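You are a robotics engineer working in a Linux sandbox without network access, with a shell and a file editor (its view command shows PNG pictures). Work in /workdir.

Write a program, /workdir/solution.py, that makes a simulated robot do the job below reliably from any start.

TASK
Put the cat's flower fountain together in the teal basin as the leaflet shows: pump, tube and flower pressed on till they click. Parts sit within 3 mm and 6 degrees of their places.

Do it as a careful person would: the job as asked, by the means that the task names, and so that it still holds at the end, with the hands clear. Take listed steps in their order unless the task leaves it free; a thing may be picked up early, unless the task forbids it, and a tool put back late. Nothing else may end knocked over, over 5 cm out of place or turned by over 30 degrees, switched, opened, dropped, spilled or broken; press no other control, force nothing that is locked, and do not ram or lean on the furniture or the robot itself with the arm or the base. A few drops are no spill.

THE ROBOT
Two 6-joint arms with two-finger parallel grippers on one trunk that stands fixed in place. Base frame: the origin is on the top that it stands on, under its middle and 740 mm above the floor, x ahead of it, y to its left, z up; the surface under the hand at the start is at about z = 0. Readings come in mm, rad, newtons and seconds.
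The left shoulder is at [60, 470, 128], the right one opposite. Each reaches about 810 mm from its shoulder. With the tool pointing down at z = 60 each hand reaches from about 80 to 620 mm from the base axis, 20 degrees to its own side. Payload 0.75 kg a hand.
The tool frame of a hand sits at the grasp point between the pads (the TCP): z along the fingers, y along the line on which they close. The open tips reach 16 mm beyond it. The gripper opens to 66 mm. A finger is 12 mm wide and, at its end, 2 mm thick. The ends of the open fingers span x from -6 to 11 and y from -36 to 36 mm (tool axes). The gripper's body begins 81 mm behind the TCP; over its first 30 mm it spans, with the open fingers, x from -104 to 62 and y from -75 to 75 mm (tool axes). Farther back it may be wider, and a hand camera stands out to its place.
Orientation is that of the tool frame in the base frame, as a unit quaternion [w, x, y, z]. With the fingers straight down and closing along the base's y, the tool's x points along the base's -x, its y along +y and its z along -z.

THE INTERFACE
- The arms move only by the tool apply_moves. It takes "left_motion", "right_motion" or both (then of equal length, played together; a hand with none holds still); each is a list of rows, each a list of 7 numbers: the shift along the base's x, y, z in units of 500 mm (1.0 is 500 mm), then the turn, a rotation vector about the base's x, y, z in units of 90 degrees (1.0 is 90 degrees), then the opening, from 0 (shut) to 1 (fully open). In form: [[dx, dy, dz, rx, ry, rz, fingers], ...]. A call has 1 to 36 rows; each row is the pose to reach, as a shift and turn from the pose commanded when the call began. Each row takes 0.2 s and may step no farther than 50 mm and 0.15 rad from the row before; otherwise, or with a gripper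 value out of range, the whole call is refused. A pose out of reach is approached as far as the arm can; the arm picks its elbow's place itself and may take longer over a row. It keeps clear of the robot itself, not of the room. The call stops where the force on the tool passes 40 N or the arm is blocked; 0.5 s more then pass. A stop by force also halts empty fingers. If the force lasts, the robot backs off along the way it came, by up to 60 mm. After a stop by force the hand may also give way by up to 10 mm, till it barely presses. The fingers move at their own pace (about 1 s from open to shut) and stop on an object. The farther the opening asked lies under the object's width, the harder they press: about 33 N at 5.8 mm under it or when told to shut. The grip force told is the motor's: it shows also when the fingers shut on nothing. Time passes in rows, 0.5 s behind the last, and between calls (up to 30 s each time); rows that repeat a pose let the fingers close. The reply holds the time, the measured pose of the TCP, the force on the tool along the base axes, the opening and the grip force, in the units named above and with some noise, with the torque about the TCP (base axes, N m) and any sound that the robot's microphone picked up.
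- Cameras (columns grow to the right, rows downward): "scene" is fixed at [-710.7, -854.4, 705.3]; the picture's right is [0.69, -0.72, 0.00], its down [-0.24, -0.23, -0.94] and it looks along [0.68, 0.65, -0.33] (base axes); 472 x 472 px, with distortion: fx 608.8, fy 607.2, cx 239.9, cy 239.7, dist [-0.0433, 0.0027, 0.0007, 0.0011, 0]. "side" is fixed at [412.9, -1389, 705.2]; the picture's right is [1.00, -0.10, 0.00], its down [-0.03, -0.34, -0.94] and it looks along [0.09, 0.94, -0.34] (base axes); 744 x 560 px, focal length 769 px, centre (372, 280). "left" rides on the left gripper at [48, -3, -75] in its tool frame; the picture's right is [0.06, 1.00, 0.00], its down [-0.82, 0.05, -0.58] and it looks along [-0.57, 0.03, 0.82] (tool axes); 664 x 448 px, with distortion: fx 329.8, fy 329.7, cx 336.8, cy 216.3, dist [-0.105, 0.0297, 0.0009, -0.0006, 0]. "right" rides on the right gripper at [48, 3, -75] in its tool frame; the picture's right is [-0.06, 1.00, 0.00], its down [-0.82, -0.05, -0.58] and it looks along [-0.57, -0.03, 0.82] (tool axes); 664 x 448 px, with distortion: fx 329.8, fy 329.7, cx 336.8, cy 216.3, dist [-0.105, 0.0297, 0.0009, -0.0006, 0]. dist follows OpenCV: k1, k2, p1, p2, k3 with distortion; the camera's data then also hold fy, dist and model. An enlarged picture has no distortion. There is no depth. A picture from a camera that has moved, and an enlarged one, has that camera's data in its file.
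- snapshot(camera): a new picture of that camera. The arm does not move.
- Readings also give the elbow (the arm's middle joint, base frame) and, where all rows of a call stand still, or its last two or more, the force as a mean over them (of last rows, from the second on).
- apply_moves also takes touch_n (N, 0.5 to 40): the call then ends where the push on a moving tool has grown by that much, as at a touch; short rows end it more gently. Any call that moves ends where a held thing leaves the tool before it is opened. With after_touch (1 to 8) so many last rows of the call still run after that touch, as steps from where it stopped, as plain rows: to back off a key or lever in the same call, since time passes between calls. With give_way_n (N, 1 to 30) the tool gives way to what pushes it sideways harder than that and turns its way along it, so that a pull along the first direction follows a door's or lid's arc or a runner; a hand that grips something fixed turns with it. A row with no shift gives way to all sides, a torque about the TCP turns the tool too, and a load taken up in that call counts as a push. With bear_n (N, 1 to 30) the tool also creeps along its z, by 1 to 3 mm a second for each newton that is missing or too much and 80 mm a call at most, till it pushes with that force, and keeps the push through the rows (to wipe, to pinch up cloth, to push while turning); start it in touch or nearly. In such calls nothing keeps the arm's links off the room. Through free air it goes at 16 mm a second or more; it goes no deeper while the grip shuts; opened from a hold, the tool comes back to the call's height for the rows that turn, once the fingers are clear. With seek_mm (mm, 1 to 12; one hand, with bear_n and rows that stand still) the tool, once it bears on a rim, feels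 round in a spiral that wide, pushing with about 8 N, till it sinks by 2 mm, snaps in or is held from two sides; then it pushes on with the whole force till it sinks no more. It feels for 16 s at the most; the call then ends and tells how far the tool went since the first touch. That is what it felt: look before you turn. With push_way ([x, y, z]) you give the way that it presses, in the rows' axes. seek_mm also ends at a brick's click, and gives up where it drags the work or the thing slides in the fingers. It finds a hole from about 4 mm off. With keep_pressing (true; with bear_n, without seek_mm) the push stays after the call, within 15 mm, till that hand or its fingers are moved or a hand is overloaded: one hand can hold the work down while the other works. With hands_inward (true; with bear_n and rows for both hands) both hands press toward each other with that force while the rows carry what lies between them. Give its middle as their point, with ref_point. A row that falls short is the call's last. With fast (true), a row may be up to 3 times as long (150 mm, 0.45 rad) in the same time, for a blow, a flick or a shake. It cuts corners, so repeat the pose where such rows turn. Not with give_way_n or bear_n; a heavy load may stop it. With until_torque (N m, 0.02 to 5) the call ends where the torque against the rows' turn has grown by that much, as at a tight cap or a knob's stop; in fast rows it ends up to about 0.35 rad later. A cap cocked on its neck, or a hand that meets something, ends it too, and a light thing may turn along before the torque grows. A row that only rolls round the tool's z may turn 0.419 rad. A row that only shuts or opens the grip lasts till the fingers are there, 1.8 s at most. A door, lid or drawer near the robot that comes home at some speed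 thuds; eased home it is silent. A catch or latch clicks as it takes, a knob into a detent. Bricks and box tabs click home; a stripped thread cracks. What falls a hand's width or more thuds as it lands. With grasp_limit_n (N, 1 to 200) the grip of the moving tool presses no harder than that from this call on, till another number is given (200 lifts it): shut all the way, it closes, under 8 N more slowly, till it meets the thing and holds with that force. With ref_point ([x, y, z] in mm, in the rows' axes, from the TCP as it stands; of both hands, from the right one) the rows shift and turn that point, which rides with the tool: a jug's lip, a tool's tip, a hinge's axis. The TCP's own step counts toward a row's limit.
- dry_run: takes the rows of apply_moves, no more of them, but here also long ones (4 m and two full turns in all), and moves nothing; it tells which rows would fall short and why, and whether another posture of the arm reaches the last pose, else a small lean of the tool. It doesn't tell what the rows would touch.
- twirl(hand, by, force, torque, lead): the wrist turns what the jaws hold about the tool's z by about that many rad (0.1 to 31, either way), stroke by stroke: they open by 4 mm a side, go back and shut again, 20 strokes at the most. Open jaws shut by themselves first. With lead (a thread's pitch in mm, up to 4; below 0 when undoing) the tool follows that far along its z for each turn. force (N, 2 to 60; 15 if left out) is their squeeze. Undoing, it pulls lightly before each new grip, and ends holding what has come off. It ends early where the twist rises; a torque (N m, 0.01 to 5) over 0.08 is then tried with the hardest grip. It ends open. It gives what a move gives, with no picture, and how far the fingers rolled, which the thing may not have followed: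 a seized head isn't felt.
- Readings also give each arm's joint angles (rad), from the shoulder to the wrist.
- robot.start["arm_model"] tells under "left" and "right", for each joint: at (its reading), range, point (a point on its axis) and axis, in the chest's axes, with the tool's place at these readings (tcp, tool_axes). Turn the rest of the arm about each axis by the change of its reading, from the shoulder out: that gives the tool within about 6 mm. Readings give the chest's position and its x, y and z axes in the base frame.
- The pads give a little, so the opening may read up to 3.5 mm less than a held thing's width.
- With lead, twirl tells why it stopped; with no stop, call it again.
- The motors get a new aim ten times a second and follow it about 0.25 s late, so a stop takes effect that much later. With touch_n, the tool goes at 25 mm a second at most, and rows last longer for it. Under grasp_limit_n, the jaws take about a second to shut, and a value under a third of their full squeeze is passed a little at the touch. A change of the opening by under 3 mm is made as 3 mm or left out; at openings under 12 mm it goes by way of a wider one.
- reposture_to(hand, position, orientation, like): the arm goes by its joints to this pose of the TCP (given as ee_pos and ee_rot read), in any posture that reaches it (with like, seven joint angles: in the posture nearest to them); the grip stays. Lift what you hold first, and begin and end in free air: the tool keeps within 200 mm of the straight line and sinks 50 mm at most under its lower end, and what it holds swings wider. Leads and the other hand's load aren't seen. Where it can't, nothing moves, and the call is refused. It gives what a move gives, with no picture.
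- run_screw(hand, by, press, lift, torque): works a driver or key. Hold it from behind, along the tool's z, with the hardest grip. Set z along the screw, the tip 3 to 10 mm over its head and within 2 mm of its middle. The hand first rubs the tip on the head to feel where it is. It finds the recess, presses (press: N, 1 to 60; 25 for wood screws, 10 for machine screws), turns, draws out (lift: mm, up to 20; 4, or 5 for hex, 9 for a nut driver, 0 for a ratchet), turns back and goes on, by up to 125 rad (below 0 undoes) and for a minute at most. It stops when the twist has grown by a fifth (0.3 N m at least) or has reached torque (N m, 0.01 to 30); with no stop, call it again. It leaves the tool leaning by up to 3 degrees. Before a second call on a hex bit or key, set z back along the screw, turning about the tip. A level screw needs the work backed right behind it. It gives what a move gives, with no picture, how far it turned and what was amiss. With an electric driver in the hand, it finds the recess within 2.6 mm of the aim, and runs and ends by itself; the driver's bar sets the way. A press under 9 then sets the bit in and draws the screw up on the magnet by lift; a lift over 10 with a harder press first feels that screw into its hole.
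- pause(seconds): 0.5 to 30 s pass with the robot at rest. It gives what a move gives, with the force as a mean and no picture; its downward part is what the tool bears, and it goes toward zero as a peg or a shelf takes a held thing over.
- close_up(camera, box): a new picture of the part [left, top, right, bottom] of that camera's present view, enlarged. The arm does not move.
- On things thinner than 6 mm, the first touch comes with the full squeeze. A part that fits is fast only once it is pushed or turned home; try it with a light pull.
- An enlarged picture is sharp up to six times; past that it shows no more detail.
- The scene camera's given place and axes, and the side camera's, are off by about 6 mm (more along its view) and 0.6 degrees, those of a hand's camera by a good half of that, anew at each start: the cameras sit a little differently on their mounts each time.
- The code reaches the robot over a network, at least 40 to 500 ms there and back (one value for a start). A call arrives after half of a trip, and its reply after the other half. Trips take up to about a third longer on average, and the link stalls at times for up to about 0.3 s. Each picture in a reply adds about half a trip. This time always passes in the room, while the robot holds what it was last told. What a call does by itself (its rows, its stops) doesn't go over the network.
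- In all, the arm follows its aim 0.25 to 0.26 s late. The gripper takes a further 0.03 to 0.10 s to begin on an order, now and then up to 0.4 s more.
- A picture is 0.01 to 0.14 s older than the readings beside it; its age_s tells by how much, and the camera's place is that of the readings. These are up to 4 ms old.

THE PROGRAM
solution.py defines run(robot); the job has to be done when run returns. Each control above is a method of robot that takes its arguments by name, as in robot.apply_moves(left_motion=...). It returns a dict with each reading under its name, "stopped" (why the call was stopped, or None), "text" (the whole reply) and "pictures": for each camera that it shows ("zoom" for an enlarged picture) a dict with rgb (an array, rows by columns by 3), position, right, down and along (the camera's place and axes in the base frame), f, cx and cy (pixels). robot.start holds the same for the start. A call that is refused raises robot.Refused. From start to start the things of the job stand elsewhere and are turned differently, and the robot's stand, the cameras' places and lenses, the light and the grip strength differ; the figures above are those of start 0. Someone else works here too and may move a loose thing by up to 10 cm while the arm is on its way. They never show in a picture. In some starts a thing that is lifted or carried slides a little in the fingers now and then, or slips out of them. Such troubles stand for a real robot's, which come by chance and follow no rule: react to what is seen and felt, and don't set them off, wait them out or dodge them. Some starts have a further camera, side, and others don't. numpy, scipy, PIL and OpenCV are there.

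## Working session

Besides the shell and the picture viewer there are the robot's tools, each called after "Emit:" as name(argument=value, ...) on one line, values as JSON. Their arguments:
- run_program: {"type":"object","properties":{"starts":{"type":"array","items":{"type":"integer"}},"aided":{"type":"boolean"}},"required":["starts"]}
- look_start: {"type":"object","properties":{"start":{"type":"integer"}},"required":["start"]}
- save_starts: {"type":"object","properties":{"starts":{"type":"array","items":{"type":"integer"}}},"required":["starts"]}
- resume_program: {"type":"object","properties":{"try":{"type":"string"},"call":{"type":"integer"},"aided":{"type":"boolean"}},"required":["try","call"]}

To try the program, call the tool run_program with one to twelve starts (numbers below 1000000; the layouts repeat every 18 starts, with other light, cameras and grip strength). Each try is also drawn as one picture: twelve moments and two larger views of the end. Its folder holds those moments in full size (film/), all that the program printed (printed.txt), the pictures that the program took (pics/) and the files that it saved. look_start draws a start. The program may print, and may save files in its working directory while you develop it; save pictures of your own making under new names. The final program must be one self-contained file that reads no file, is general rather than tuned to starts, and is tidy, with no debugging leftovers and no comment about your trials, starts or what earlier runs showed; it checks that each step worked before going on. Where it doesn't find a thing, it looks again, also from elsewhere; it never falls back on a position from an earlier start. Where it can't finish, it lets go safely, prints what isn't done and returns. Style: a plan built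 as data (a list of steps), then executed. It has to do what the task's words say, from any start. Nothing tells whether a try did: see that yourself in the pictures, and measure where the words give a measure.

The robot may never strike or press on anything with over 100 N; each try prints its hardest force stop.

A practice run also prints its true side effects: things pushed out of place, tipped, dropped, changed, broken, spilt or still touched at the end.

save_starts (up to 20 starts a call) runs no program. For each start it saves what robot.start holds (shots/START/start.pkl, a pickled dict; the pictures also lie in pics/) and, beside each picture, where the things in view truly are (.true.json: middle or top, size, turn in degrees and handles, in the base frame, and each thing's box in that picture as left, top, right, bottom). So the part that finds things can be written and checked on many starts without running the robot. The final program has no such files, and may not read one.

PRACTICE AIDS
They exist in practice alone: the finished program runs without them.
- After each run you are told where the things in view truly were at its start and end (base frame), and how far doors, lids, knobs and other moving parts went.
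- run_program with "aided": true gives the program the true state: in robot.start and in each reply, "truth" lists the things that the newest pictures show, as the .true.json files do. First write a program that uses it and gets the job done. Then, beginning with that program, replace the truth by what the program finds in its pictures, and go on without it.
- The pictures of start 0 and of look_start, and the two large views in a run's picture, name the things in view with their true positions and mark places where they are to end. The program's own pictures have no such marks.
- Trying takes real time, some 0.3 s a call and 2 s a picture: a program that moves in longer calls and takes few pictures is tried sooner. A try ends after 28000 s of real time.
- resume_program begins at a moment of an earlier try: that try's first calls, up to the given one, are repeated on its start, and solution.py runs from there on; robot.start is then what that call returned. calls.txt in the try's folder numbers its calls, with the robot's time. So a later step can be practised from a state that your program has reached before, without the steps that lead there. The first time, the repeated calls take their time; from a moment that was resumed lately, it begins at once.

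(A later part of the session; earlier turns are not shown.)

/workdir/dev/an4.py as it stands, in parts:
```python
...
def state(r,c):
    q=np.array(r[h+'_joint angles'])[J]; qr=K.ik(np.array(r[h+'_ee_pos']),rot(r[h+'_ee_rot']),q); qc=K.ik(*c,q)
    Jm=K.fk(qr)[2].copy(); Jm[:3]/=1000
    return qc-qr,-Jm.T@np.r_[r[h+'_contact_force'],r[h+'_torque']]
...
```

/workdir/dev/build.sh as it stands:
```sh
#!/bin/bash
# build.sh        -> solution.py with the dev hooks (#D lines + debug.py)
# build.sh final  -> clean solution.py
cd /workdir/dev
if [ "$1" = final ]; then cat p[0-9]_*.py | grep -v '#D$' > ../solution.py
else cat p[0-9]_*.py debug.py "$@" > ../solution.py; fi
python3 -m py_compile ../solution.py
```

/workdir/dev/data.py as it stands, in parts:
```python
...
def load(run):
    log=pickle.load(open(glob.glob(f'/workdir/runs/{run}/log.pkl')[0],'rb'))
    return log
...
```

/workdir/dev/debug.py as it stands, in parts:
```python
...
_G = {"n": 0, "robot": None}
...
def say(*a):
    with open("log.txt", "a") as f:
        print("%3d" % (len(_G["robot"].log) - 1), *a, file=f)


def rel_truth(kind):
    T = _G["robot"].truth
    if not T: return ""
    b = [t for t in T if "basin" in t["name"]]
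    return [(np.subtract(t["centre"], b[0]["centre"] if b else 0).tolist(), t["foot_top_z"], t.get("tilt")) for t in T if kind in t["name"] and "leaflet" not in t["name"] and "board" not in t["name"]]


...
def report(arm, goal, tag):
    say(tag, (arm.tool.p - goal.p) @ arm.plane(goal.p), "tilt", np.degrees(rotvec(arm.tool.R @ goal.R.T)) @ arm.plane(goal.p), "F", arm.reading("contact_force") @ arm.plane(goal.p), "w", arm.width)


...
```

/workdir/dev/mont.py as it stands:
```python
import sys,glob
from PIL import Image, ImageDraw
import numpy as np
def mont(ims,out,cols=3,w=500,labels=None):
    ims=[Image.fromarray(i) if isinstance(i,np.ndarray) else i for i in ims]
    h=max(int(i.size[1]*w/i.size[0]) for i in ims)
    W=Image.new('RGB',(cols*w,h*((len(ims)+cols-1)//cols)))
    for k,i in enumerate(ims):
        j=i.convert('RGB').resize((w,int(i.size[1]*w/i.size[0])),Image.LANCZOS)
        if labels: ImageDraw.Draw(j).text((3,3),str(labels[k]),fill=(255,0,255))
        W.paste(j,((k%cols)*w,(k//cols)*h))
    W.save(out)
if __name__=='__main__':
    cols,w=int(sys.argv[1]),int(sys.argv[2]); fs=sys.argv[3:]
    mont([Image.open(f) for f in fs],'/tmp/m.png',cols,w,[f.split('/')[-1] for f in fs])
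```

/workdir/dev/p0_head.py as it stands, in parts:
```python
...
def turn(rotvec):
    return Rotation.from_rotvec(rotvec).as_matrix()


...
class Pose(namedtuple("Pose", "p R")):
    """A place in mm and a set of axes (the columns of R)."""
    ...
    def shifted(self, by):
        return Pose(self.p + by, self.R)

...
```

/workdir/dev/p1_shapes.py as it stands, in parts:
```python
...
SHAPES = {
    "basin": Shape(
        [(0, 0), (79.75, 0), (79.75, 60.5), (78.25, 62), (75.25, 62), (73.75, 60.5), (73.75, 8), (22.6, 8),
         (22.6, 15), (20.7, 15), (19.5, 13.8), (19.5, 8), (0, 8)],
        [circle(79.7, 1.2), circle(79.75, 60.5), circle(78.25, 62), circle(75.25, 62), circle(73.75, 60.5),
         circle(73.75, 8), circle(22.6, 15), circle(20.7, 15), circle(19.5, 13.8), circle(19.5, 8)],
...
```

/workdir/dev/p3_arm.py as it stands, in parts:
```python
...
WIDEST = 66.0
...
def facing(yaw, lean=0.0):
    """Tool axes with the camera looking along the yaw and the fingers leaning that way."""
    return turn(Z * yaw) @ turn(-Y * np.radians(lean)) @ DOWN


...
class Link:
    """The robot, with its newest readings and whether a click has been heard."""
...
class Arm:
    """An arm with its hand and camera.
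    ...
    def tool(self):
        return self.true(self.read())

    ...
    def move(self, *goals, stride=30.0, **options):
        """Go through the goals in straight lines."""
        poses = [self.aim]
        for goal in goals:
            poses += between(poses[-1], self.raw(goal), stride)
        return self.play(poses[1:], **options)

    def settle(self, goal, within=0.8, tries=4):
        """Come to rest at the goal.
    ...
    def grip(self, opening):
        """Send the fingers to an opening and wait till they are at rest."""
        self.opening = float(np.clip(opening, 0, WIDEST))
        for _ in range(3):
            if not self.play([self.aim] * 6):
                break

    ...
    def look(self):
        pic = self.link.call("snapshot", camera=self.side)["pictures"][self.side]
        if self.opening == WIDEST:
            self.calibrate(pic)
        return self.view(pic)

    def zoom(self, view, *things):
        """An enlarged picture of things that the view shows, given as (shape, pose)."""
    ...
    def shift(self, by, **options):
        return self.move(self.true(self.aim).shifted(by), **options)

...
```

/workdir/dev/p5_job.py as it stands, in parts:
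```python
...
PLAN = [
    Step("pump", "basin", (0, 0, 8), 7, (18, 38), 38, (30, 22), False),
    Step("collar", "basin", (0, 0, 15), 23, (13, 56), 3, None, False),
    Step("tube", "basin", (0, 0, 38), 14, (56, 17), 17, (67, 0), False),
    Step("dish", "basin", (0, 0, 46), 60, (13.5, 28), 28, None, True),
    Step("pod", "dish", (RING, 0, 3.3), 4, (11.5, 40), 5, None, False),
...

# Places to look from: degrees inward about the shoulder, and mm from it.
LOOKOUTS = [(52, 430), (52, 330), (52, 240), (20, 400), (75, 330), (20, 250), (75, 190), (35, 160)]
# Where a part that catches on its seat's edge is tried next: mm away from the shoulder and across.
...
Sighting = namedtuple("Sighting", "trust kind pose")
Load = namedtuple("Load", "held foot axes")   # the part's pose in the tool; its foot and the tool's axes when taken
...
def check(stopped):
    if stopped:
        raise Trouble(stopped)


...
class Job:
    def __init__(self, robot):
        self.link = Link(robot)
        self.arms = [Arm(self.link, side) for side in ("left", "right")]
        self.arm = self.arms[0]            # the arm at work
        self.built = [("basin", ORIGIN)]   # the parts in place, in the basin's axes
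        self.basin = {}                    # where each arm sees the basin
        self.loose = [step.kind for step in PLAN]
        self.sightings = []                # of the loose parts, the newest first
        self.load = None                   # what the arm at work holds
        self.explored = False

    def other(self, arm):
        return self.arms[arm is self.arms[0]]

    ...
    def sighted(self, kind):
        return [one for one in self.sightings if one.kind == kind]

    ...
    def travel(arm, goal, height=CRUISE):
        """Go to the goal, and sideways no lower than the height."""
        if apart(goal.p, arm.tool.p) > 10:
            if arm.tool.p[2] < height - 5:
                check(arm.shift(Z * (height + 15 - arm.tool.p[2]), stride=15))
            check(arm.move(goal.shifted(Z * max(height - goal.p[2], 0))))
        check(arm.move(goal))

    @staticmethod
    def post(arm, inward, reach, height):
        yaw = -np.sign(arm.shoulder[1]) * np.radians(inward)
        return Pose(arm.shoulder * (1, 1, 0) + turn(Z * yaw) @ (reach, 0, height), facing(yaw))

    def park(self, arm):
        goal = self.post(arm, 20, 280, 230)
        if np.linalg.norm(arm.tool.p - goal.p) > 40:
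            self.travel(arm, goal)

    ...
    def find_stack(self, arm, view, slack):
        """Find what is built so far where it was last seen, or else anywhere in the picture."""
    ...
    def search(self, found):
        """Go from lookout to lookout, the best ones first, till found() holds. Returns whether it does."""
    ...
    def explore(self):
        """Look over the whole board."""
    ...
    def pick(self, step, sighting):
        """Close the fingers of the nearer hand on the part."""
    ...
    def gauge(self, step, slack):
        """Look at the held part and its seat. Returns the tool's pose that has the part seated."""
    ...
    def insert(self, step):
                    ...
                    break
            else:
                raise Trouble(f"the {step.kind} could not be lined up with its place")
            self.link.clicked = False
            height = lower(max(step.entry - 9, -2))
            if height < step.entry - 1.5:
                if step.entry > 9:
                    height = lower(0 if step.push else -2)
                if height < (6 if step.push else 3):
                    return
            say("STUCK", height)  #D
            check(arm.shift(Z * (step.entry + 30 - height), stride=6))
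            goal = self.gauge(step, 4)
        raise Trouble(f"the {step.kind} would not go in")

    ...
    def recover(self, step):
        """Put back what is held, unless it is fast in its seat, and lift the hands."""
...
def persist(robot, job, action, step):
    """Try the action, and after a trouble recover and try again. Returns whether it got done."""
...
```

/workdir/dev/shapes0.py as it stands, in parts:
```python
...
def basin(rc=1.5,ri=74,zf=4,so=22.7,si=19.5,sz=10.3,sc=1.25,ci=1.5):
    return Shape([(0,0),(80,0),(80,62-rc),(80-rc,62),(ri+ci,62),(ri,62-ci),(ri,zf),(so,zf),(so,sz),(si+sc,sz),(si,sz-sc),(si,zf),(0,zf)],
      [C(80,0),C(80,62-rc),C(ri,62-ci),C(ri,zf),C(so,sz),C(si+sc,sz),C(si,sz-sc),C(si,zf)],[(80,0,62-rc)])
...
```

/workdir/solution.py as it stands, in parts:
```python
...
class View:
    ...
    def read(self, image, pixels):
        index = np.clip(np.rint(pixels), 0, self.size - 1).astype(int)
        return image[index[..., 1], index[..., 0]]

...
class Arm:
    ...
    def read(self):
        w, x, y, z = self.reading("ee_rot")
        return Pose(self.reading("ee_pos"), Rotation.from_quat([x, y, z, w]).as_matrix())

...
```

View /tmp/m.png

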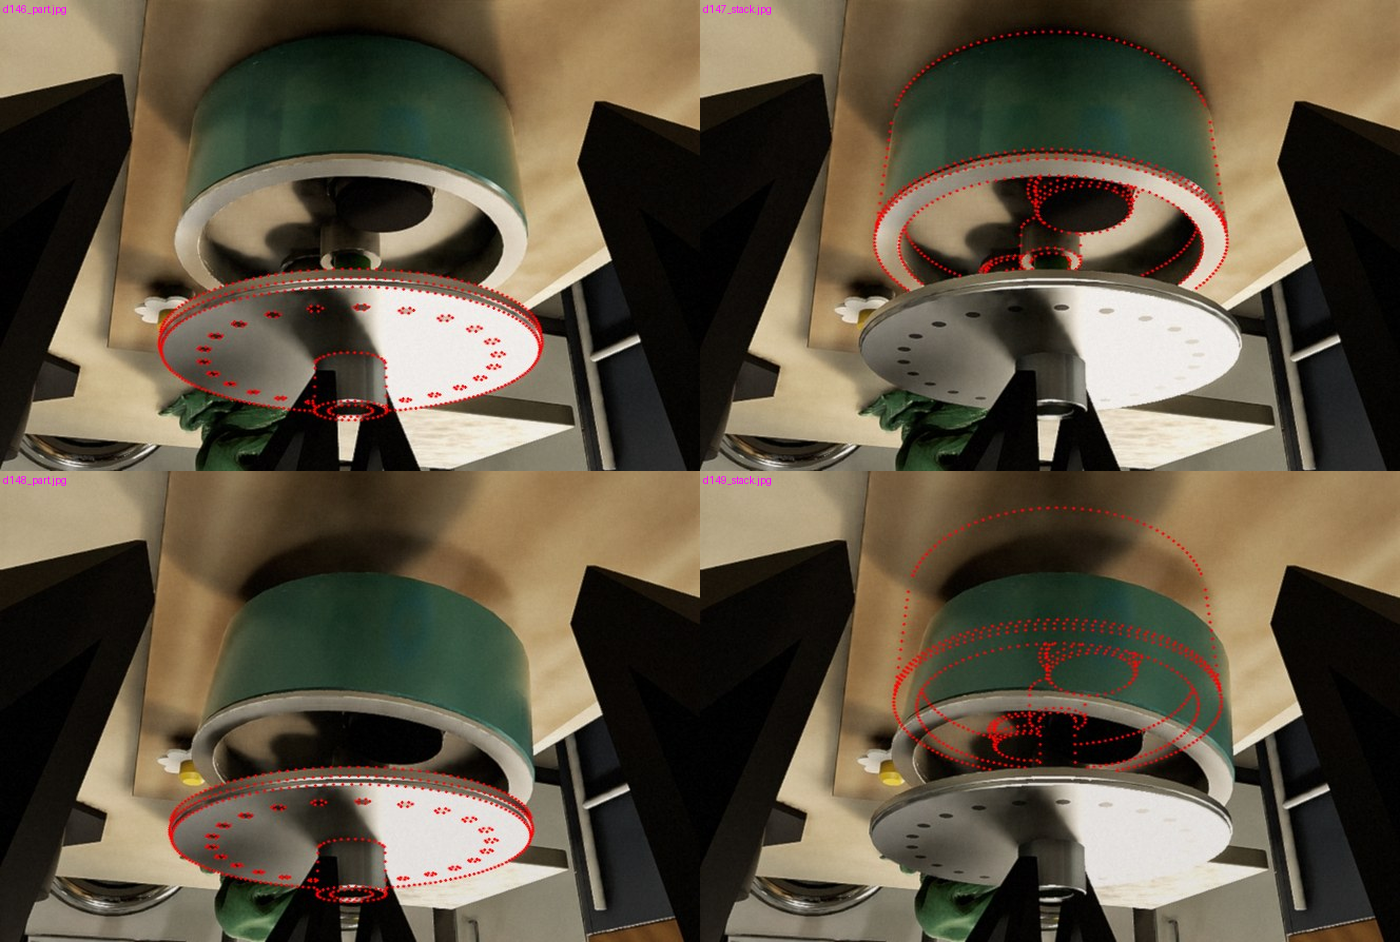

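```bash
cd /workdir
cat dev/replay.py; grep -l dry_run dev/*.py; grep -h -i -m3 "dry\|fall short\|would" runs/00[2-9]*/printed.txt | cut -c1-400 | head -12; python3 - <<'E'
import pickle
s=pickle.load(open('/workdir/shots/0/start.pkl','rb'))
m=s['arm_model']['right']
for k,v in m.items(): print(k,v)
E
```

```text
"""replay.py RUN: rerun a try's own solution.py on its logged replies; saves runs/RUN/cases.pkl (inputs of every fit)."""
import sys, os, pickle, tempfile
import numpy as np
run = '/workdir/runs/' + sys.argv[1]
log = pickle.load(open(run + '/log.pkl', 'rb'))
class Refused(Exception): pass
class Replay:
    Refused = Refused
    def __init__(s): s.start, s.i = log[0][2], 0
    def __getattr__(s, name):
        def call(**kw):
            s.i += 1
            assert log[s.i][0] == name, (s.i, name, log[s.i][0])
            return log[s.i][2]
        return call
G = {}
exec(compile(open(run + '/solution.py').read(), 'solution', 'exec'), G)
robot = Replay(); cases = []
def P(p): return (np.array(p.p), np.array(p.R))
def spec(sh):
    for k, v in G['SHAPES'].items():
        if v is sh: return k
    if type(sh).__name__ == 'Stack': return ('stack', [(spec(s), P(p)) for s, p in sh.parts])
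    if type(sh).__name__ == 'Squashed': return ('squashed', spec(sh.shape), sh.scale[1])
    return ('other',)
def dbg(tag, view, items, fit, guess, extra=''):
    i = robot.i
    while log[i][0] not in ('snapshot', 'close_up'): i -= 1
    j = next(j for j in range(i, 0, -1) if log[j][0] in ('snapshot', 'close_up') and list(log[j][2]['pictures'].values())[0]['rgb'].shape == view.rgb.shape and (np.asarray(list(log[j][2]['pictures'].values())[0]['rgb']) == view.rgb).all())
    pic = list(log[j][2]['pictures'].values())[0]
    cases.append(dict(n=len(cases) + 1, tag=tag, call=j, side=log[j][1]['camera'], pic={k: v for k, v in pic.items()}, camera=P(view.camera), tool=P(view.tool), covered=np.packbits(view.covered), blockers=[(spec(s), P(p)) for s, p in view.blockers], shape=spec(items[0][0]), guess=P(guess), pose=P(fit.pose), score=fit.score, truth=log[j][2].get('truth')))
G['dbg'] = dbg; G['say'] = lambda *a: None; G['Logged'].save = lambda s: None
os.chdir(tempfile.mkdtemp())
try: G['run'](robot)
finally:
    print(sys.argv[1], 'replayed', robot.i, 'of', len(log) - 1, len(cases), 'cases')
    pickle.dump(cases, open(run + '/cases.pkl', 'wb'))
at [0.89448, 0.22218, 0.0, 1.27985, 0.00192, 1.66033, 0.88453]
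range [[-3.05433, 3.05433], [-1.81514, 1.22173], [0.0, 0.0], [0.03491, 3.10669], [-3.05433, 3.05433], [-1.8326, 2.19911], [-3.05433, 3.05433]]
point [[60.0, -470.0, -48.0], [60.0, -470.0, 0.0], [60.0, -470.0, 0.0], [137.7, -373.1, 279.5], [262.6, -217.5, 293.3], [325.1, -139.7, 300.1], [323.6, -141.3, 195.4]]
axis [[0.0, 0.0, 1.0], [-0.7799, 0.6259, 0.0], [0.0, 0.0, 0.0], [-0.7799, 0.6259, 0.0], [0.6245, 0.778, 0.0687], [-0.7799, 0.6258, 0.0019], [-0.0145, -0.015, -0.9998]]
slides [False, False, False, False, False, False, False]
tcp [322.3, -142.7, 100.4]
tool_axes [[-0.9999, -0.0092, 0.0139], [-0.0094, 0.9998, -0.0148], [-0.0137, -0.015, -0.9998]]
```

```bash
cd /workdir; ls runs/021_start134/pics | tail -40 | tr '\n' ' '; python3 dev/mont.py 3 500 runs/021_start134/pics/3{23,47,50,78,81,84}_*.png
```

```text
426_left.json 426_left.png 430_left.json 430_left.png 435_right.json 435_right.png 440_left.json 440_left.png 445_right.json 445_right.png 448_right.json 448_right.png 452_right.json 452_right.png 457_left.json 457_left.png 460_left.json 460_left.png 463_left.json 463_left.png 468_right.json 468_right.png 471_right.json 471_right.png 474_right.json 474_right.png 478_right.json 478_right.png 481_right.json 481_right.png 486_left.json 486_left.png 489_left.json 489_left.png 492_left.json 492_left.png 495_left.json 495_left.png 498_left.json 498_left.png Traceback (most recent call last):
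  File "/workdir/dev/mont.py", line 15, in <module>
    mont([Image.open(f) for f in fs],'/tmp/m.png',cols,w,[f.split('/')[-1] for f in fs])
          ~~~~~~~~~~^^^
    fp = builtins.open(filename, "rb")
FileNotFoundError: [Errno 2] No such file or directory: 'runs/021_start134/pics/347_*.png'
```

```bash
cd /workdir/dev; cat > state.py <<'E'
"""state.py RUN CALL: replay a try up to that call and save the Job's state (plain data) as dev/states/RUN_CALL.pkl."""
import sys, os, pickle, tempfile
import numpy as np
name, last = sys.argv[1], int(sys.argv[2])
run = '/workdir/runs/' + name
log = pickle.load(open(run + '/log.pkl', 'rb'))
class Refused(Exception): pass
class Here(BaseException): pass
def P(p): return None if p is None else (np.array(p.p), np.array(p.R))
def capture():
    f = sys._getframe(); job = None; loc = {}
    while f:
        if f.f_code.co_name == 'insert': loc['goal'] = P(f.f_locals['goal'])
        if f.f_code.co_name == 'persist': job = f.f_locals['job']; loc['step'] = G['PLAN'].index(f.f_locals['step'])
        f = f.f_back
    start = {k: v for k, v in job.link.start.items() if k not in ('pictures', 'truth', 'text')}
    arms = [dict(skew=a.skew, aim=P(a.aim), opening=a.opening, mount=P(a.mount), listed_mount=P(a.listed_mount), mount_score=a.mount_score, tint=getattr(a, 'tint', None), basin=P(job.basin[a])) for a in job.arms]
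    st = dict(start=start, arms=arms, arm=job.arms.index(job.arm), built=[(k, P(p)) for k, p in job.built], loose=job.loose,
              sightings=[(s.trust, s.kind, P(s.pose)) for s in job.sightings], load=job.load and (P(job.load.held), job.load.foot, job.load.axes),
              clicked=job.link.clicked, readings={k: v for k, v in job.link.readings.items() if k not in ('pictures', 'truth', 'text')}, **loc)
    os.makedirs('/workdir/dev/states', exist_ok=True)
    pickle.dump(st, open(f'/workdir/dev/states/{name}_{last}.pkl', 'wb'))
class Replay:
    Refused = Refused
    def __init__(s): s.start, s.i = log[0][2], 0
    def __getattr__(s, name):
        def call(**kw):
            if s.i == last: capture(); raise Here
            s.i += 1
            assert log[s.i][0] == name, (s.i, name, log[s.i][0])
            return log[s.i][2]
        return call
G = {}
exec(compile(open(run + '/solution.py').read(), 'solution', 'exec'), G)
G['dbg'] = G['say'] = lambda *a: None; G['Logged'].save = lambda s: None
os.chdir(tempfile.mkdtemp())
try: G['run'](Replay())
except Here: print(name, last, 'saved')
E
(python3 state.py 021_start137 338 > /tmp/s1.txt 2>&1; python3 state.py 020_start121 193 >> /tmp/s1.txt 2>&1) &
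python3 - <<'E'
import pickle, numpy as np, cv2
from mont import mont
from PIL import Image
log=pickle.load(open('/workdir/runs/021_start134/log.pkl','rb'))
ims=[];names=[]
for i,(n,kw,r) in enumerate(log):
    if n=='apply_moves' and i==318: print({k:v for k,v in r.items() if k!='pictures'}); print(list(r.get('pictures',{})))
    if n=='snapshot' and 318<i<385 and kw['camera']=='right':
        ims.append(Image.fromarray(np.asarray(r['pictures']['right']['rgb'])[:,:,:3])); names.append(str(i))
mont(ims,'/tmp/m.png',3,500,names)
E
python3 state.py 021_start134 318; wait; cat /tmp/s1.txt
```

```text
{'stopped': 'stopped in row 9 (right hand): the held thing left the tool; the commanded pose is now the measured one', 'text': "time_s: 478.7\nleft_ee_pos: [317.7, 371.3, 233.0]\nleft_ee_rot: [0.002, 0.177, 0.984, 0.013]\nleft_contact_force: [0.0, 1.1, -0.3]\nleft_torque: [0.03, 0.03, 0.02]\nleft_width: 66.1\nleft_finger_force: 0.0\nleft_joint angles: [0.384, -0.272, 0.0, 1.845, -0.026, 1.574, 0.026]\nleft_elbow: [38.1, 478.9, 432.8]\nright_ee_pos: [198.8, -234.9, 158.3]\nright_ee_rot: [0.08, -0.538, 0.837, 0.054]\nright_contact_force: [1.9, 0.6, -0.9]\nright_torque: [0.03, 0.02, 0.07]\nright_width: 0.0\nright_finger_force: 19.0\nright_joint angles: [1.018, -0.379, 0.0, 2.199, 0.03, 1.129, -0.136]\nright_elbow: [31.1, -516.9, 429.1]\nright joints allow a turn about the tool's z of: [3.142, -2.793]\nchest position: [-0.0, 0.1, 127.9]\nchest axes: [[1.0, 0.0, 0.0], [0.0, 1.0, 0.0], [0.0, 0.0, 1.0]]\nstopped in row 9 (right hand): the held thing left the tool; the commanded pose is now the measured one", 'time_s': 478.7, 'left_ee_pos': [317.7, 371.3, 233.0], 'left_ee_rot': [0.002, 0.177, 0.984, 0.013], 'left_contact_force': [0.0, 1.1, -0.3], 'left_torque': [0.03, 0.03, 0.02], 'left_width':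 66.1, 'left_finger_force': 0.0, 'left_joint angles': [0.384, -0.272, 0.0, 1.845, -0.026, 1.574, 0.026], 'left_elbow': [38.1, 478.9, 432.8], 'right_ee_pos': [198.8, -234.9, 158.3], 'right_ee_rot': [0.08, -0.538, 0.837, 0.054], 'right_contact_force': [1.9, 0.6, -0.9], 'right_torque': [0.03, 0.02, 0.07], 'right_width': 0.0, 'right_finger_force': 19.0, 'right_joint angles': [1.018, -0.379, 0.0, 2.199, 0.03, 1.129, -0.136], 'right_elbow': [31.1, -516.9, 429.1], "right joints allow a turn about the tool's z of": [3.142, -2.793], 'chest position': [-0.0, 0.1, 127.9], 'chest axes': [[1.0, 0.0, 0.0], [0.0, 1.0, 0.0], [0.0, 0.0, 1.0]], 'stopped in row 9 (right hand)': 'the held thing left the tool; the commanded pose is now the measured one'}
[]
At the disc: stopped in row 10 (right hand): the held thing left the tool; the commanded pose is now the measured one
At the flower: stopped in row 9 (right hand): the held thing left the tool; the commanded pose is now the measured one
021_start134 318 saved
At the disc: stopped in row 5 (right hand): the held thing left the tool; the commanded pose is now the measured one
021_start137 338 saved
At the dish: stopped in row 10 (left hand): the held thing left the tool; the commanded pose is now the measured one
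020_start121 193 saved
```

View /tmp/m.png

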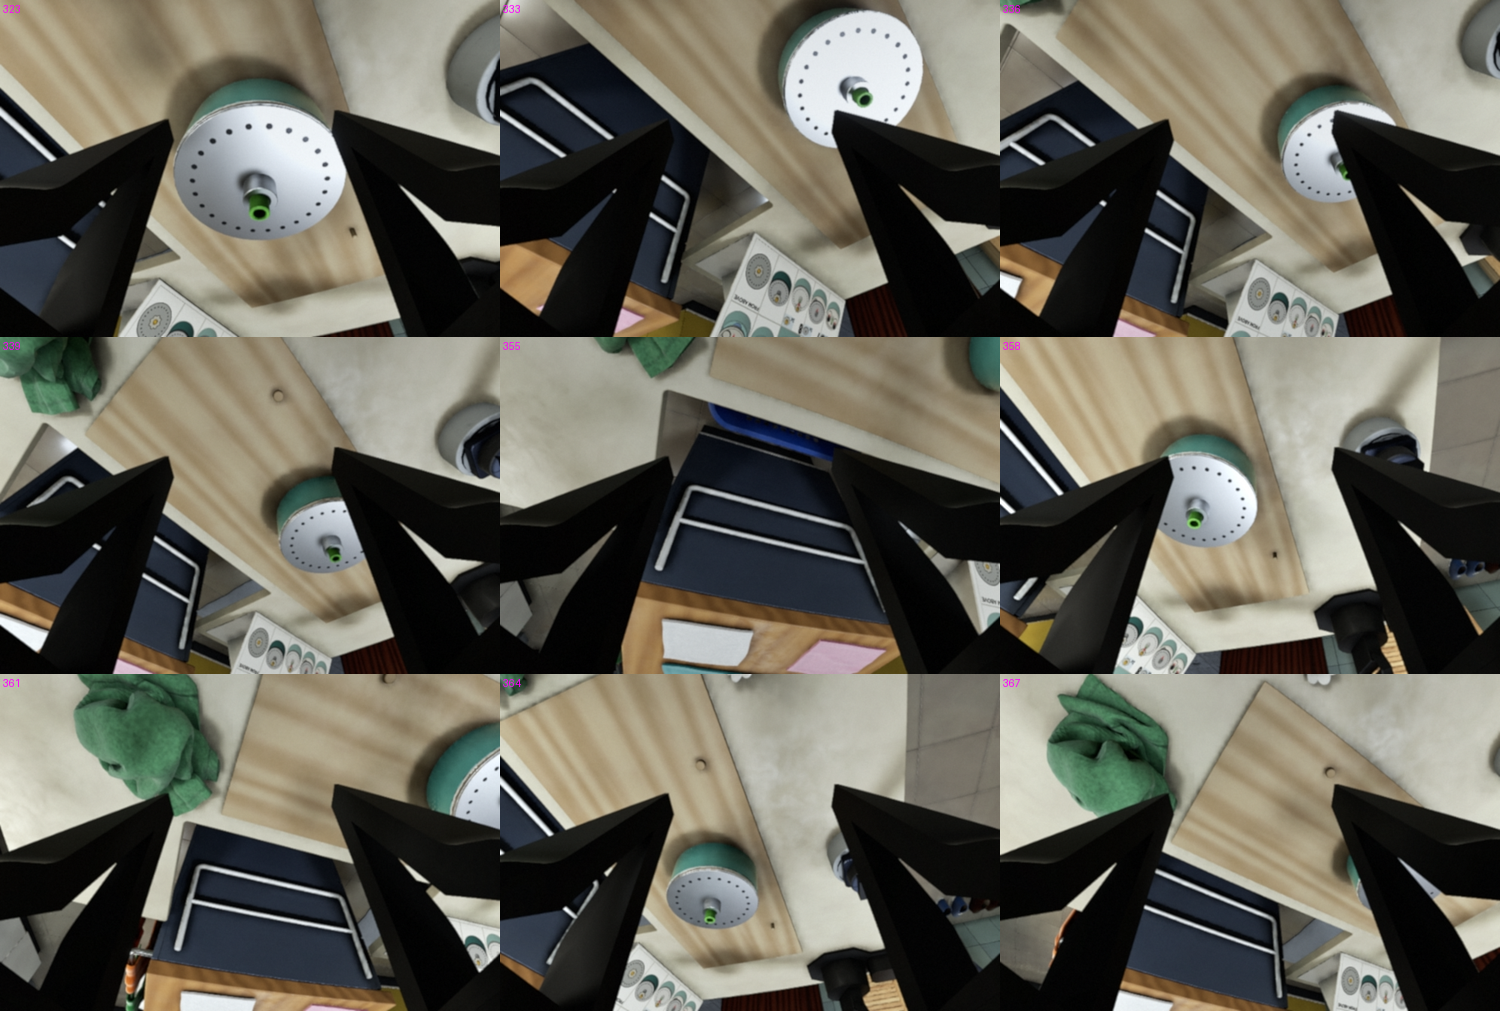

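```bash
cd /workdir/dev; cat > resume.sh <<'E'
#!/bin/bash
# resume.sh STATE [entry.py]: dev build that restores a saved Job state, runs entry(job, step, st) if given, then goes on with the plan
cd /workdir/dev
python3 - "$1" > /tmp/resume_hook.py <<'P'
import sys, base64
print('_STATE = %r' % base64.b64encode(open('/workdir/dev/states/%s.pkl' % sys.argv[1], 'rb').read()))
print(open('/workdir/dev/resume_hook.txt').read())
P
./build.sh /tmp/resume_hook.py $2
E
chmod +x resume.sh
cat > resume_hook.txt <<'E'
import base64


def entry(job, step, st):
    pass


def restore(robot):
    st = pickle.loads(base64.b64decode(_STATE))
    job, link = Job.__new__(Job), Link(robot)
    link.start = st["start"]
    link.readings = {**st["readings"], **robot.start}
    say("RESUME drift", [link.readings[s + "_ee_pos"] - np.array(st["readings"][s + "_ee_pos"]) for s in ("left", "right")], [link.readings[s + "_width"] for s in ("left", "right")], robot.start.get("stopped"))
    link.clicked = st["clicked"]
    job.link, job.arms, job.basin = link, [], {}
    for side, a in zip(("left", "right"), st["arms"]):
        arm = Arm.__new__(Arm)
        arm.link, arm.side, arm.model = link, side, link.start["arm_model"][side]
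        arm.shoulder = np.add(arm.model["point"][1], link.start["chest position"])
        arm.skew, arm.opening, arm.mount_score = a["skew"], a["opening"], a["mount_score"]
        arm.tint = np.array([-0.04, -0.12]) if a["tint"] is None else a["tint"]
        arm.aim, arm.mount, arm.listed_mount = Pose(*a["aim"]), Pose(*a["mount"]), Pose(*a["listed_mount"])
        job.arms.append(arm)
        job.basin[arm] = Pose(*a["basin"])
    job.arm, job.built, job.loose = job.arms[st["arm"]], [(k, Pose(*p)) for k, p in st["built"]], st["loose"]
    job.sightings = [Sighting(t, k, Pose(*p)) for t, k, p in st["sightings"]]
    job.load = st["load"] and Load(Pose(*st["load"][0]), *st["load"][1:])
    job.explored, job.lost, job.homes = True, None, st.get("homes", [])
    return job, st


def assemble(robot):
    job, st = restore(robot)
    steps = PLAN[len(PLAN) - len(job.loose):]
    if entry(job, steps[0], st) == "stop":
        return
    job.recover(steps[0])
    for step in PLAN[len(PLAN) - len(job.loose):]:
        if not persist(robot, job, job.do, step):
            break
    persist(robot, job, job.withdraw, step)
    print("Not done: " + ", ".join(job.loose) if job.loose else "The fountain is put together.")
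E
cat > e_jam.py <<'E'


def entry(job, step, st):
    arm, eye = job.arm, job.other(job.arm)
    goal = Pose(*st["goal"])

    def shot(tag):
        view = eye.look()
        view = eye.zoom(view, (SHAPES["basin"], job.basin[eye]), (SHAPES[step.kind], job.basin[eye].shifted(Z * 100)))
        cv2.imwrite("j_%s.jpg" % tag, view.rgb[:, :, ::-1])
        report(arm, goal, tag)
        say(rel_truth(step.kind))
    shot("0")
    arm.grip(step.hold[1] + 5)
    shot("1")
    return "stop"
E
./resume.sh 021_start137_338 e_jam.py
```

```text
(no output)
```

Emit:
resume_program(try="021_start137", call=338, aided=true)

```text
start 137: the program ran to its end; ended at 603 s after 5 calls; force stops 0; side effects: none; picture: runs/022_start137/film.png
truly, at the start (base frame, mm): fountain basin middle [265.0, 22.0, 39.0], turned -86.0 degrees; foam collar middle [263.0, 167.0, 19.0], turned -86.0 degrees; filter dish middle [347.0, 299.0, 18.0], turned -86.0 degrees; charcoal pod middle [199.0, -105.0, 15.0], turned -86.0 degrees; charcoal pod middle [278.0, -120.0, 15.0], turned -86.0 degrees; drinking disc middle [382.0, -244.0, 21.0], turned -86.0 degrees; fountain pump middle [183.0, 139.0, 30.0], turned -86.0 degrees; riser tube middle [190.0, 212.0, 42.0], turned -86.0 degrees; flower spout middle [215.0, -194.0, 24.0], turned -86.0 degrees; flower fountain board middle [307.0, 24.0, 12.0], turned -86.0 degrees; filter base middle [366.0, 70.0, -141.0], turned -90.0 degrees; resin cartridge middle [422.0, -205.0, -142.0], turned -90.0 degrees; water purifier board middle [310.0, 70.0, -168.0], turned -90.0 degrees; flower fountain leaflet middle [662.0, 357.0, 133.0], turned -89.0 degrees
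truly, at the end (base frame, mm): fountain basin middle [264.0, 22.0, 39.0], turned -87.0 degrees; foam collar middle [264.0, 22.0, 34.0], turned -81.0 degrees; filter dish middle [264.0, 21.0, 64.0], turned -86.0 degrees; charcoal pod middle [267.0, -21.0, 64.0], turned -87.0 degrees; charcoal pod middle [261.0, 65.0, 64.0], turned -87.0 degrees; drinking disc middle [264.0, 21.0, 86.0], turned -87.0 degrees; fountain pump middle [264.0, 22.0, 38.0], turned -84.0 degrees; riser tube middle [264.0, 22.0, 80.0], turned -86.0 degrees; flower spout middle [215.0, -194.0, 24.0], turned -86.0 degrees; flower fountain board middle [307.0, 24.0, 12.0], turned -86.0 degrees; filter base middle [366.0, 70.0, -141.0], turned -90.0 degrees; water purifier board middle [310.0, 70.0, -168.0], turned -90.0 degrees; resin cartridge middle [422.0, -205.0, -142.0], turned -90.0 degrees; packing board middle [310.0, 70.0, -296.0], turned 90.0 degrees; brown carton left bottom flap middle [405.0, -30.0, -284.0], turned to 0.0 degrees (shut 90.0, open 0.0); brown carton front bottom flap middle [409.0, 5.0, -290.0], turned to 0.0 degrees (shut 90.0, open 0.0)
truly, parts that move: brown carton back bottom flap turns from 90 (shut) to 0 (open) degrees: 0 at the start, 0 to 0 on the way, 0 at the end; brown carton front bottom flap turns from 90 (shut) to 0 (open) degrees: 0 at the start, 0 to 0 on the way, 0 at the end; brown carton left bottom flap turns from 90 (shut) to 0 (open) degrees: 0 at the start, 0 to 0 on the way, 0 at the end
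```

```bash
cd /workdir; cat runs/022_start137/log.txt; ls runs/022_start137; python3 dev/mont.py 2 700 runs/022_start137/j_*.jpg
```

```text
  0 RESUME drift [array([ 0.1, -0.1,  0.1]), array([0.1, 0.1, 0.0])] [65.5, 29.3] stopped in row 8 (right hand): the force on the tool changed by as much as was asked; the commanded pose now lies on the row's line, as far along as the tool got
  2 0 [-0.6  0.2 21.7] tilt [-0.0 -0.5  0.1] F [-1.9 -0.2 -3.8] w 29.3
  2 [([-1.0, 0.0, 71.0], [96.0, 124.0], 1)]
  5 1 [-1.9  0.2 23.9] tilt [0.0 0.3 0.1] F [-3.6 -0.5 -0.9] w 35.3
  5 [([0.0, -1.0, 47.0], [73.0, 99.0], 0)]
calls.txt
film
film.png
j_0.jpg
j_1.jpg
log.pkl
log.txt
pics
printed.txt
solution.py
```

View /tmp/m.png

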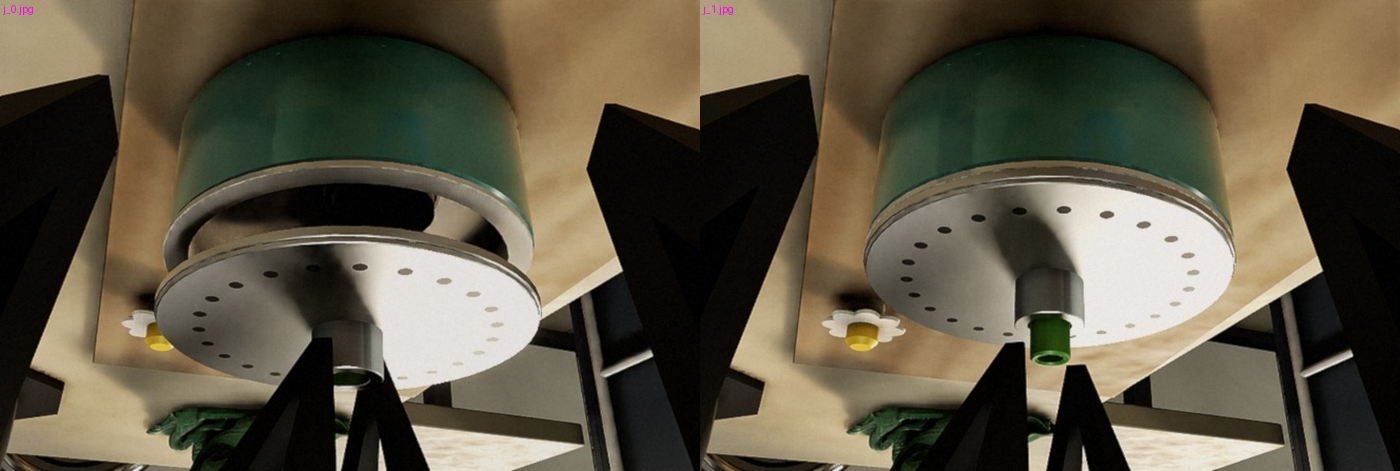

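```bash
cd /workdir/dev; ./resume.sh 020_start121_193 e_jam.py
```

```text
(no output)
```

Emit:
resume_program(try="020_start121", call=193, aided=true)

```text
start 121: the program ran to its end; ended at 313 s after 5 calls; force stops 0; side effects: cf tray is still touched; cf tray does not stay where it was left; picture: runs/023_start121/film.png
truly, at the start (base frame, mm): fountain basin middle [260.0, 9.0, 39.0], turned -89.0 degrees; foam collar middle [264.0, 154.0, 19.0], turned -89.0 degrees; filter dish middle [354.0, 283.0, 18.0], turned -89.0 degrees; charcoal pod middle [189.0, -115.0, 15.0], turned -89.0 degrees; charcoal pod middle [268.0, -133.0, 15.0], turned -89.0 degrees; drinking disc middle [367.0, -261.0, 21.0], turned -89.0 degrees; fountain pump middle [184.0, 129.0, 30.0], turned -89.0 degrees; riser tube middle [193.0, 202.0, 42.0], turned -89.0 degrees; flower spout middle [203.0, -205.0, 24.0], turned -89.0 degrees; flower fountain board middle [302.0, 10.0, 12.0], turned -89.0 degrees; flower fountain leaflet middle [654.0, 366.0, 133.0], turned -90.0 degrees; green t-shirt middle [361.0, -502.0, 32.0], its own corners (two of the hem, then the upper outer ends) [[365.0, -581.0, 1.0], [357.0, -509.0, 1.0], [459.0, -453.0, 1.0], [284.0, -557.0, 1.0]], the middle of its top edge [383.0, -418.0, 5.0], 20% lying open
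truly, at the end (base frame, mm): fountain basin middle [261.0, 7.0, 39.0], turned -89.0 degrees; foam collar middle [261.0, 7.0, 34.0], turned -86.0 degrees; filter dish middle [261.0, 7.0, 100.0], turned -84.0 degrees; charcoal pod middle [190.0, -115.0, 15.0], turned -89.0 degrees; charcoal pod middle [268.0, -134.0, 15.0], turned -89.0 degrees; drinking disc middle [367.0, -261.0, 21.0], turned -89.0 degrees; fountain pump middle [261.0, 7.0, 38.0], turned -90.0 degrees; riser tube middle [261.0, 7.0, 80.0], turned -84.0 degrees; flower spout middle [203.0, -205.0, 24.0], turned -89.0 degrees; flower fountain board middle [303.0, 9.0, 12.0], turned -89.0 degrees; green t-shirt middle [361.0, -502.0, 32.0], its own corners (two of the hem, then the upper outer ends) [[365.0, -581.0, 1.0], [357.0, -509.0, 1.0], [459.0, -453.0, 1.0], [284.0, -557.0, 1.0]], the middle of its top edge [383.0, -418.0, 5.0], 20% lying open
```

```bash
cd /workdir; cat runs/023_start121/log.txt; python3 dev/mont.py 2 700 runs/023_start121/j_*.jpg
```

```text
  0 RESUME drift [array([-0.1,  0.1, -0.2]), array([-0.1, -0.1, -0.2])] [26.5, 66.1] None
  2 0 [ 2.3  1.1 31.7] tilt [ 0.3 -2.5  0.3] F [-14.7   1.2  35.1] w 26.5
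  2 [([0.0, -1.0, 62.0], [80.0, 121.0], 6)]
  5 1 [ 4.4  2.8 31.3] tilt [ 0.0 -3.2  0.3] F [-8.5  1.4 26.4] w 33.7
  5 [([0.0, 0.0, 61.0], [79.0, 120.0], 7)]
```

View /tmp/m.png

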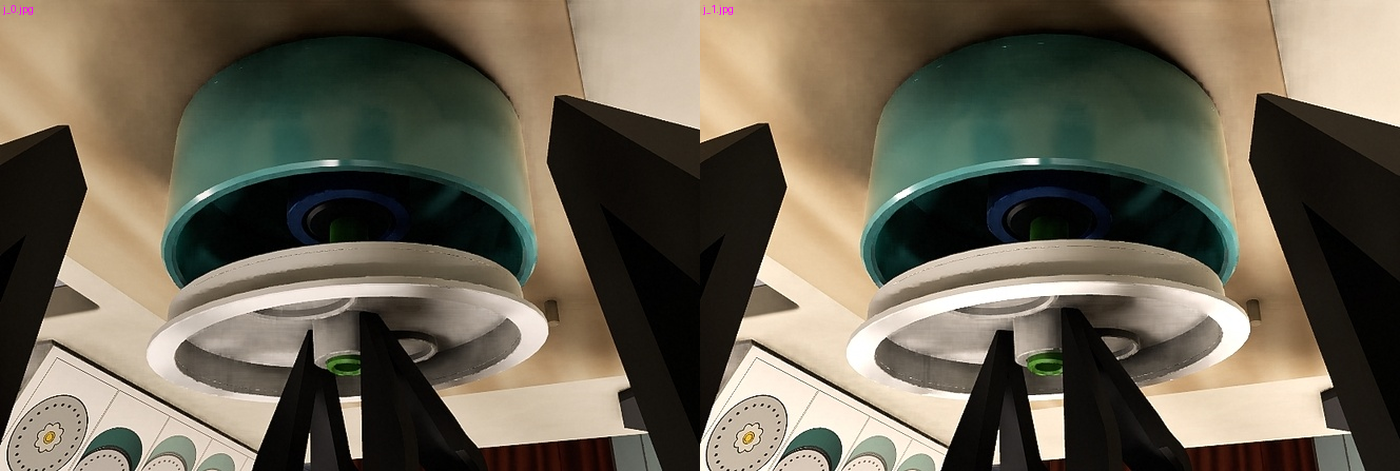

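```bash
cd /workdir/dev; sed -i 's/^    arm.grip(step.hold\[1\] + 5)/    job.release(step)\n    arm.shift(Z * 30, stride=10)/' e_jam.py; ./resume.sh 020_start121_193 e_jam.py
```

```text
(no output)
```

Emit:
resume_program(try="020_start121", call=193, aided=true)

```text
start 121: the program ran to its end; ended at 316 s after 7 calls; force stops 0; side effects: none; picture: runs/024_start121/film.png
truly, at the start (base frame, mm): fountain basin middle [260.0, 9.0, 39.0], turned -89.0 degrees; foam collar middle [264.0, 154.0, 19.0], turned -89.0 degrees; filter dish middle [354.0, 283.0, 18.0], turned -89.0 degrees; charcoal pod middle [189.0, -115.0, 15.0], turned -89.0 degrees; charcoal pod middle [268.0, -133.0, 15.0], turned -89.0 degrees; drinking disc middle [367.0, -261.0, 21.0], turned -89.0 degrees; fountain pump middle [184.0, 129.0, 30.0], turned -89.0 degrees; riser tube middle [193.0, 202.0, 42.0], turned -89.0 degrees; flower spout middle [203.0, -205.0, 24.0], turned -89.0 degrees; flower fountain board middle [302.0, 10.0, 12.0], turned -89.0 degrees; flower fountain leaflet middle [654.0, 366.0, 133.0], turned -90.0 degrees; green t-shirt middle [361.0, -502.0, 32.0], its own corners (two of the hem, then the upper outer ends) [[365.0, -581.0, 1.0], [357.0, -509.0, 1.0], [459.0, -453.0, 1.0], [284.0, -557.0, 1.0]], the middle of its top edge [383.0, -418.0, 5.0], 20% lying open
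truly, at the end (base frame, mm): fountain basin middle [261.0, 7.0, 39.0], turned -89.0 degrees; foam collar middle [261.0, 7.0, 34.0], turned -86.0 degrees; filter dish middle [261.0, 7.0, 64.0], turned -83.0 degrees; charcoal pod middle [190.0, -115.0, 15.0], turned -89.0 degrees; charcoal pod middle [268.0, -134.0, 15.0], turned -89.0 degrees; drinking disc middle [367.0, -261.0, 21.0], turned -89.0 degrees; fountain pump middle [261.0, 7.0, 38.0], turned -90.0 degrees; riser tube middle [261.0, 7.0, 80.0], turned -84.0 degrees; flower spout middle [203.0, -205.0, 24.0], turned -89.0 degrees; flower fountain board middle [302.0, 9.0, 12.0], turned -89.0 degrees; green t-shirt middle [361.0, -502.0, 32.0], its own corners (two of the hem, then the upper outer ends) [[365.0, -581.0, 1.0], [357.0, -509.0, 1.0], [459.0, -453.0, 1.0], [284.0, -557.0, 1.0]], the middle of its top edge [383.0, -418.0, 5.0], 20% lying open
```

```bash
cd /workdir; cat runs/024_start121/log.txt
```

```text
  0 RESUME drift [array([-0.1,  0.1, -0.2]), array([-0.1, -0.1, -0.2])] [26.5, 66.1] None
  2 0 [ 2.3  1.1 31.7] tilt [ 0.3 -2.5  0.3] F [-14.7   1.2  35.1] w 26.5
  2 [([0.0, -1.0, 62.0], [80.0, 121.0], 6)]
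  7 1 [-2.8  0.0 71.0] tilt [-0.1  2.4  0.0] F [-0.1  0.5 -1.2] w 41.6
  7 [([0.0, 0.0, 25.0], [54.0, 74.0], 0)]
```

```bash
cd /workdir/dev; python3 - <<'E'
s=open('p5_job.py').read()
old='''                if height < (6 if step.push else 3):
                    return
'''
new='''                if height < enough:
                    return
'''
assert old in s
s=s.replace(old,new)
old='''        arm = self.arm
        arm.settle(self.gauge(step, 10)'''
new='''        arm = self.arm
        # A wide part that binds on the tube slides home once it is let go; pulling it would lift the basin.
        enough = step.entry - 7 if step.watched else 6 if step.push else 3
        arm.settle(self.gauge(step, 10)'''
assert old in s
s=s.replace(old,new)
s=s.replace('''# Places to look from: degrees inward about the shoulder, and mm from it.
LOOKOUTS = [(52, 430), (52, 330), (52, 240), (20, 400), (75, 330), (20, 250), (75, 190), (35, 160)]''','''# Places to look from: degrees inward about the shoulder, mm from it and the hand's lean.
LOOKOUTS = [(52, 430, 0), (52, 330, 0), (52, 240, 0), (60, 190, -20), (75, 330, 0), (20, 400, 0), (20, 250, 0),
            (95, 260, -15), (15, 190, -20)]''')
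s=s.replace('''    def post(arm, inward, reach, height):''','''    def post(arm, inward, reach, lean, height):''')
s=s.replace("(reach, 0, height), facing(yaw))","(reach, 0, height), facing(yaw, lean))")
s=s.replace("self.post(arm, 20, 280, 230)","self.post(arm, 20, 280, 0, 230)")
open('p5_job.py','w').write(s)
E
cp p5_job.py old_p5_024.txt
cat > e_tip.py <<'E'


def assemble(robot):
    job = Job(robot)
    job.explore()
    dice = np.random.default_rng(int(abs(job.basin[job.arm].p[0]) * 1000))
    for kind in ("flower", "tube", "pump", "collar", "pod"):
        step = next(s for s in PLAN if s.kind == kind)
        try:
            if not job.search(lambda: job.sighted(kind)): continue
            job.pick(step, job.sighted(kind)[0])
            arm = job.arm
            check(arm.shift(Z * (150 - arm.tool.p[2]), stride=15))
            plane = arm.plane(arm.tool.p)
            a = dice.uniform(-1.2, 1.2)
            tip = turn(plane @ np.array([np.sin(a), np.cos(a), 0]) * np.radians(dice.uniform(55, 65)))
            check(arm.move(Pose(arm.tool.p + plane @ (0, 0, -25), tip @ arm.tool.R)))
            arm.grip(WIDEST)
            job.load = None
            check(arm.shift(Z * 70))
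        except Trouble as t:
            say("TROUBLE", t)
            job.recover(step)
    say("LOOKOUTS")
    for arm in job.arms:
        job.park(job.other(arm))
        for lookout in LOOKOUTS:
            goal = job.post(arm, *lookout, 280)
            job.travel(arm, goal)
            report(arm, goal, "lookout %s" % (lookout,))
            view = arm.look()
            job.find_stack(arm, view, 10)
            _G.setdefault("views", []).append(dict(side=arm.side, lookout=lookout, pic=_G["robot"].log[-1][2]["pictures"][arm.side], camera=tuple(view.camera), tool=tuple(view.tool),
                covered=np.packbits(view.covered), basin=tuple(job.basin[arm]), truth=_G["robot"].truth))
    pickle.dump(_G["views"], open("views.pkl", "wb"))
E
./build.sh e_tip.py
```

```text
(no output)
```

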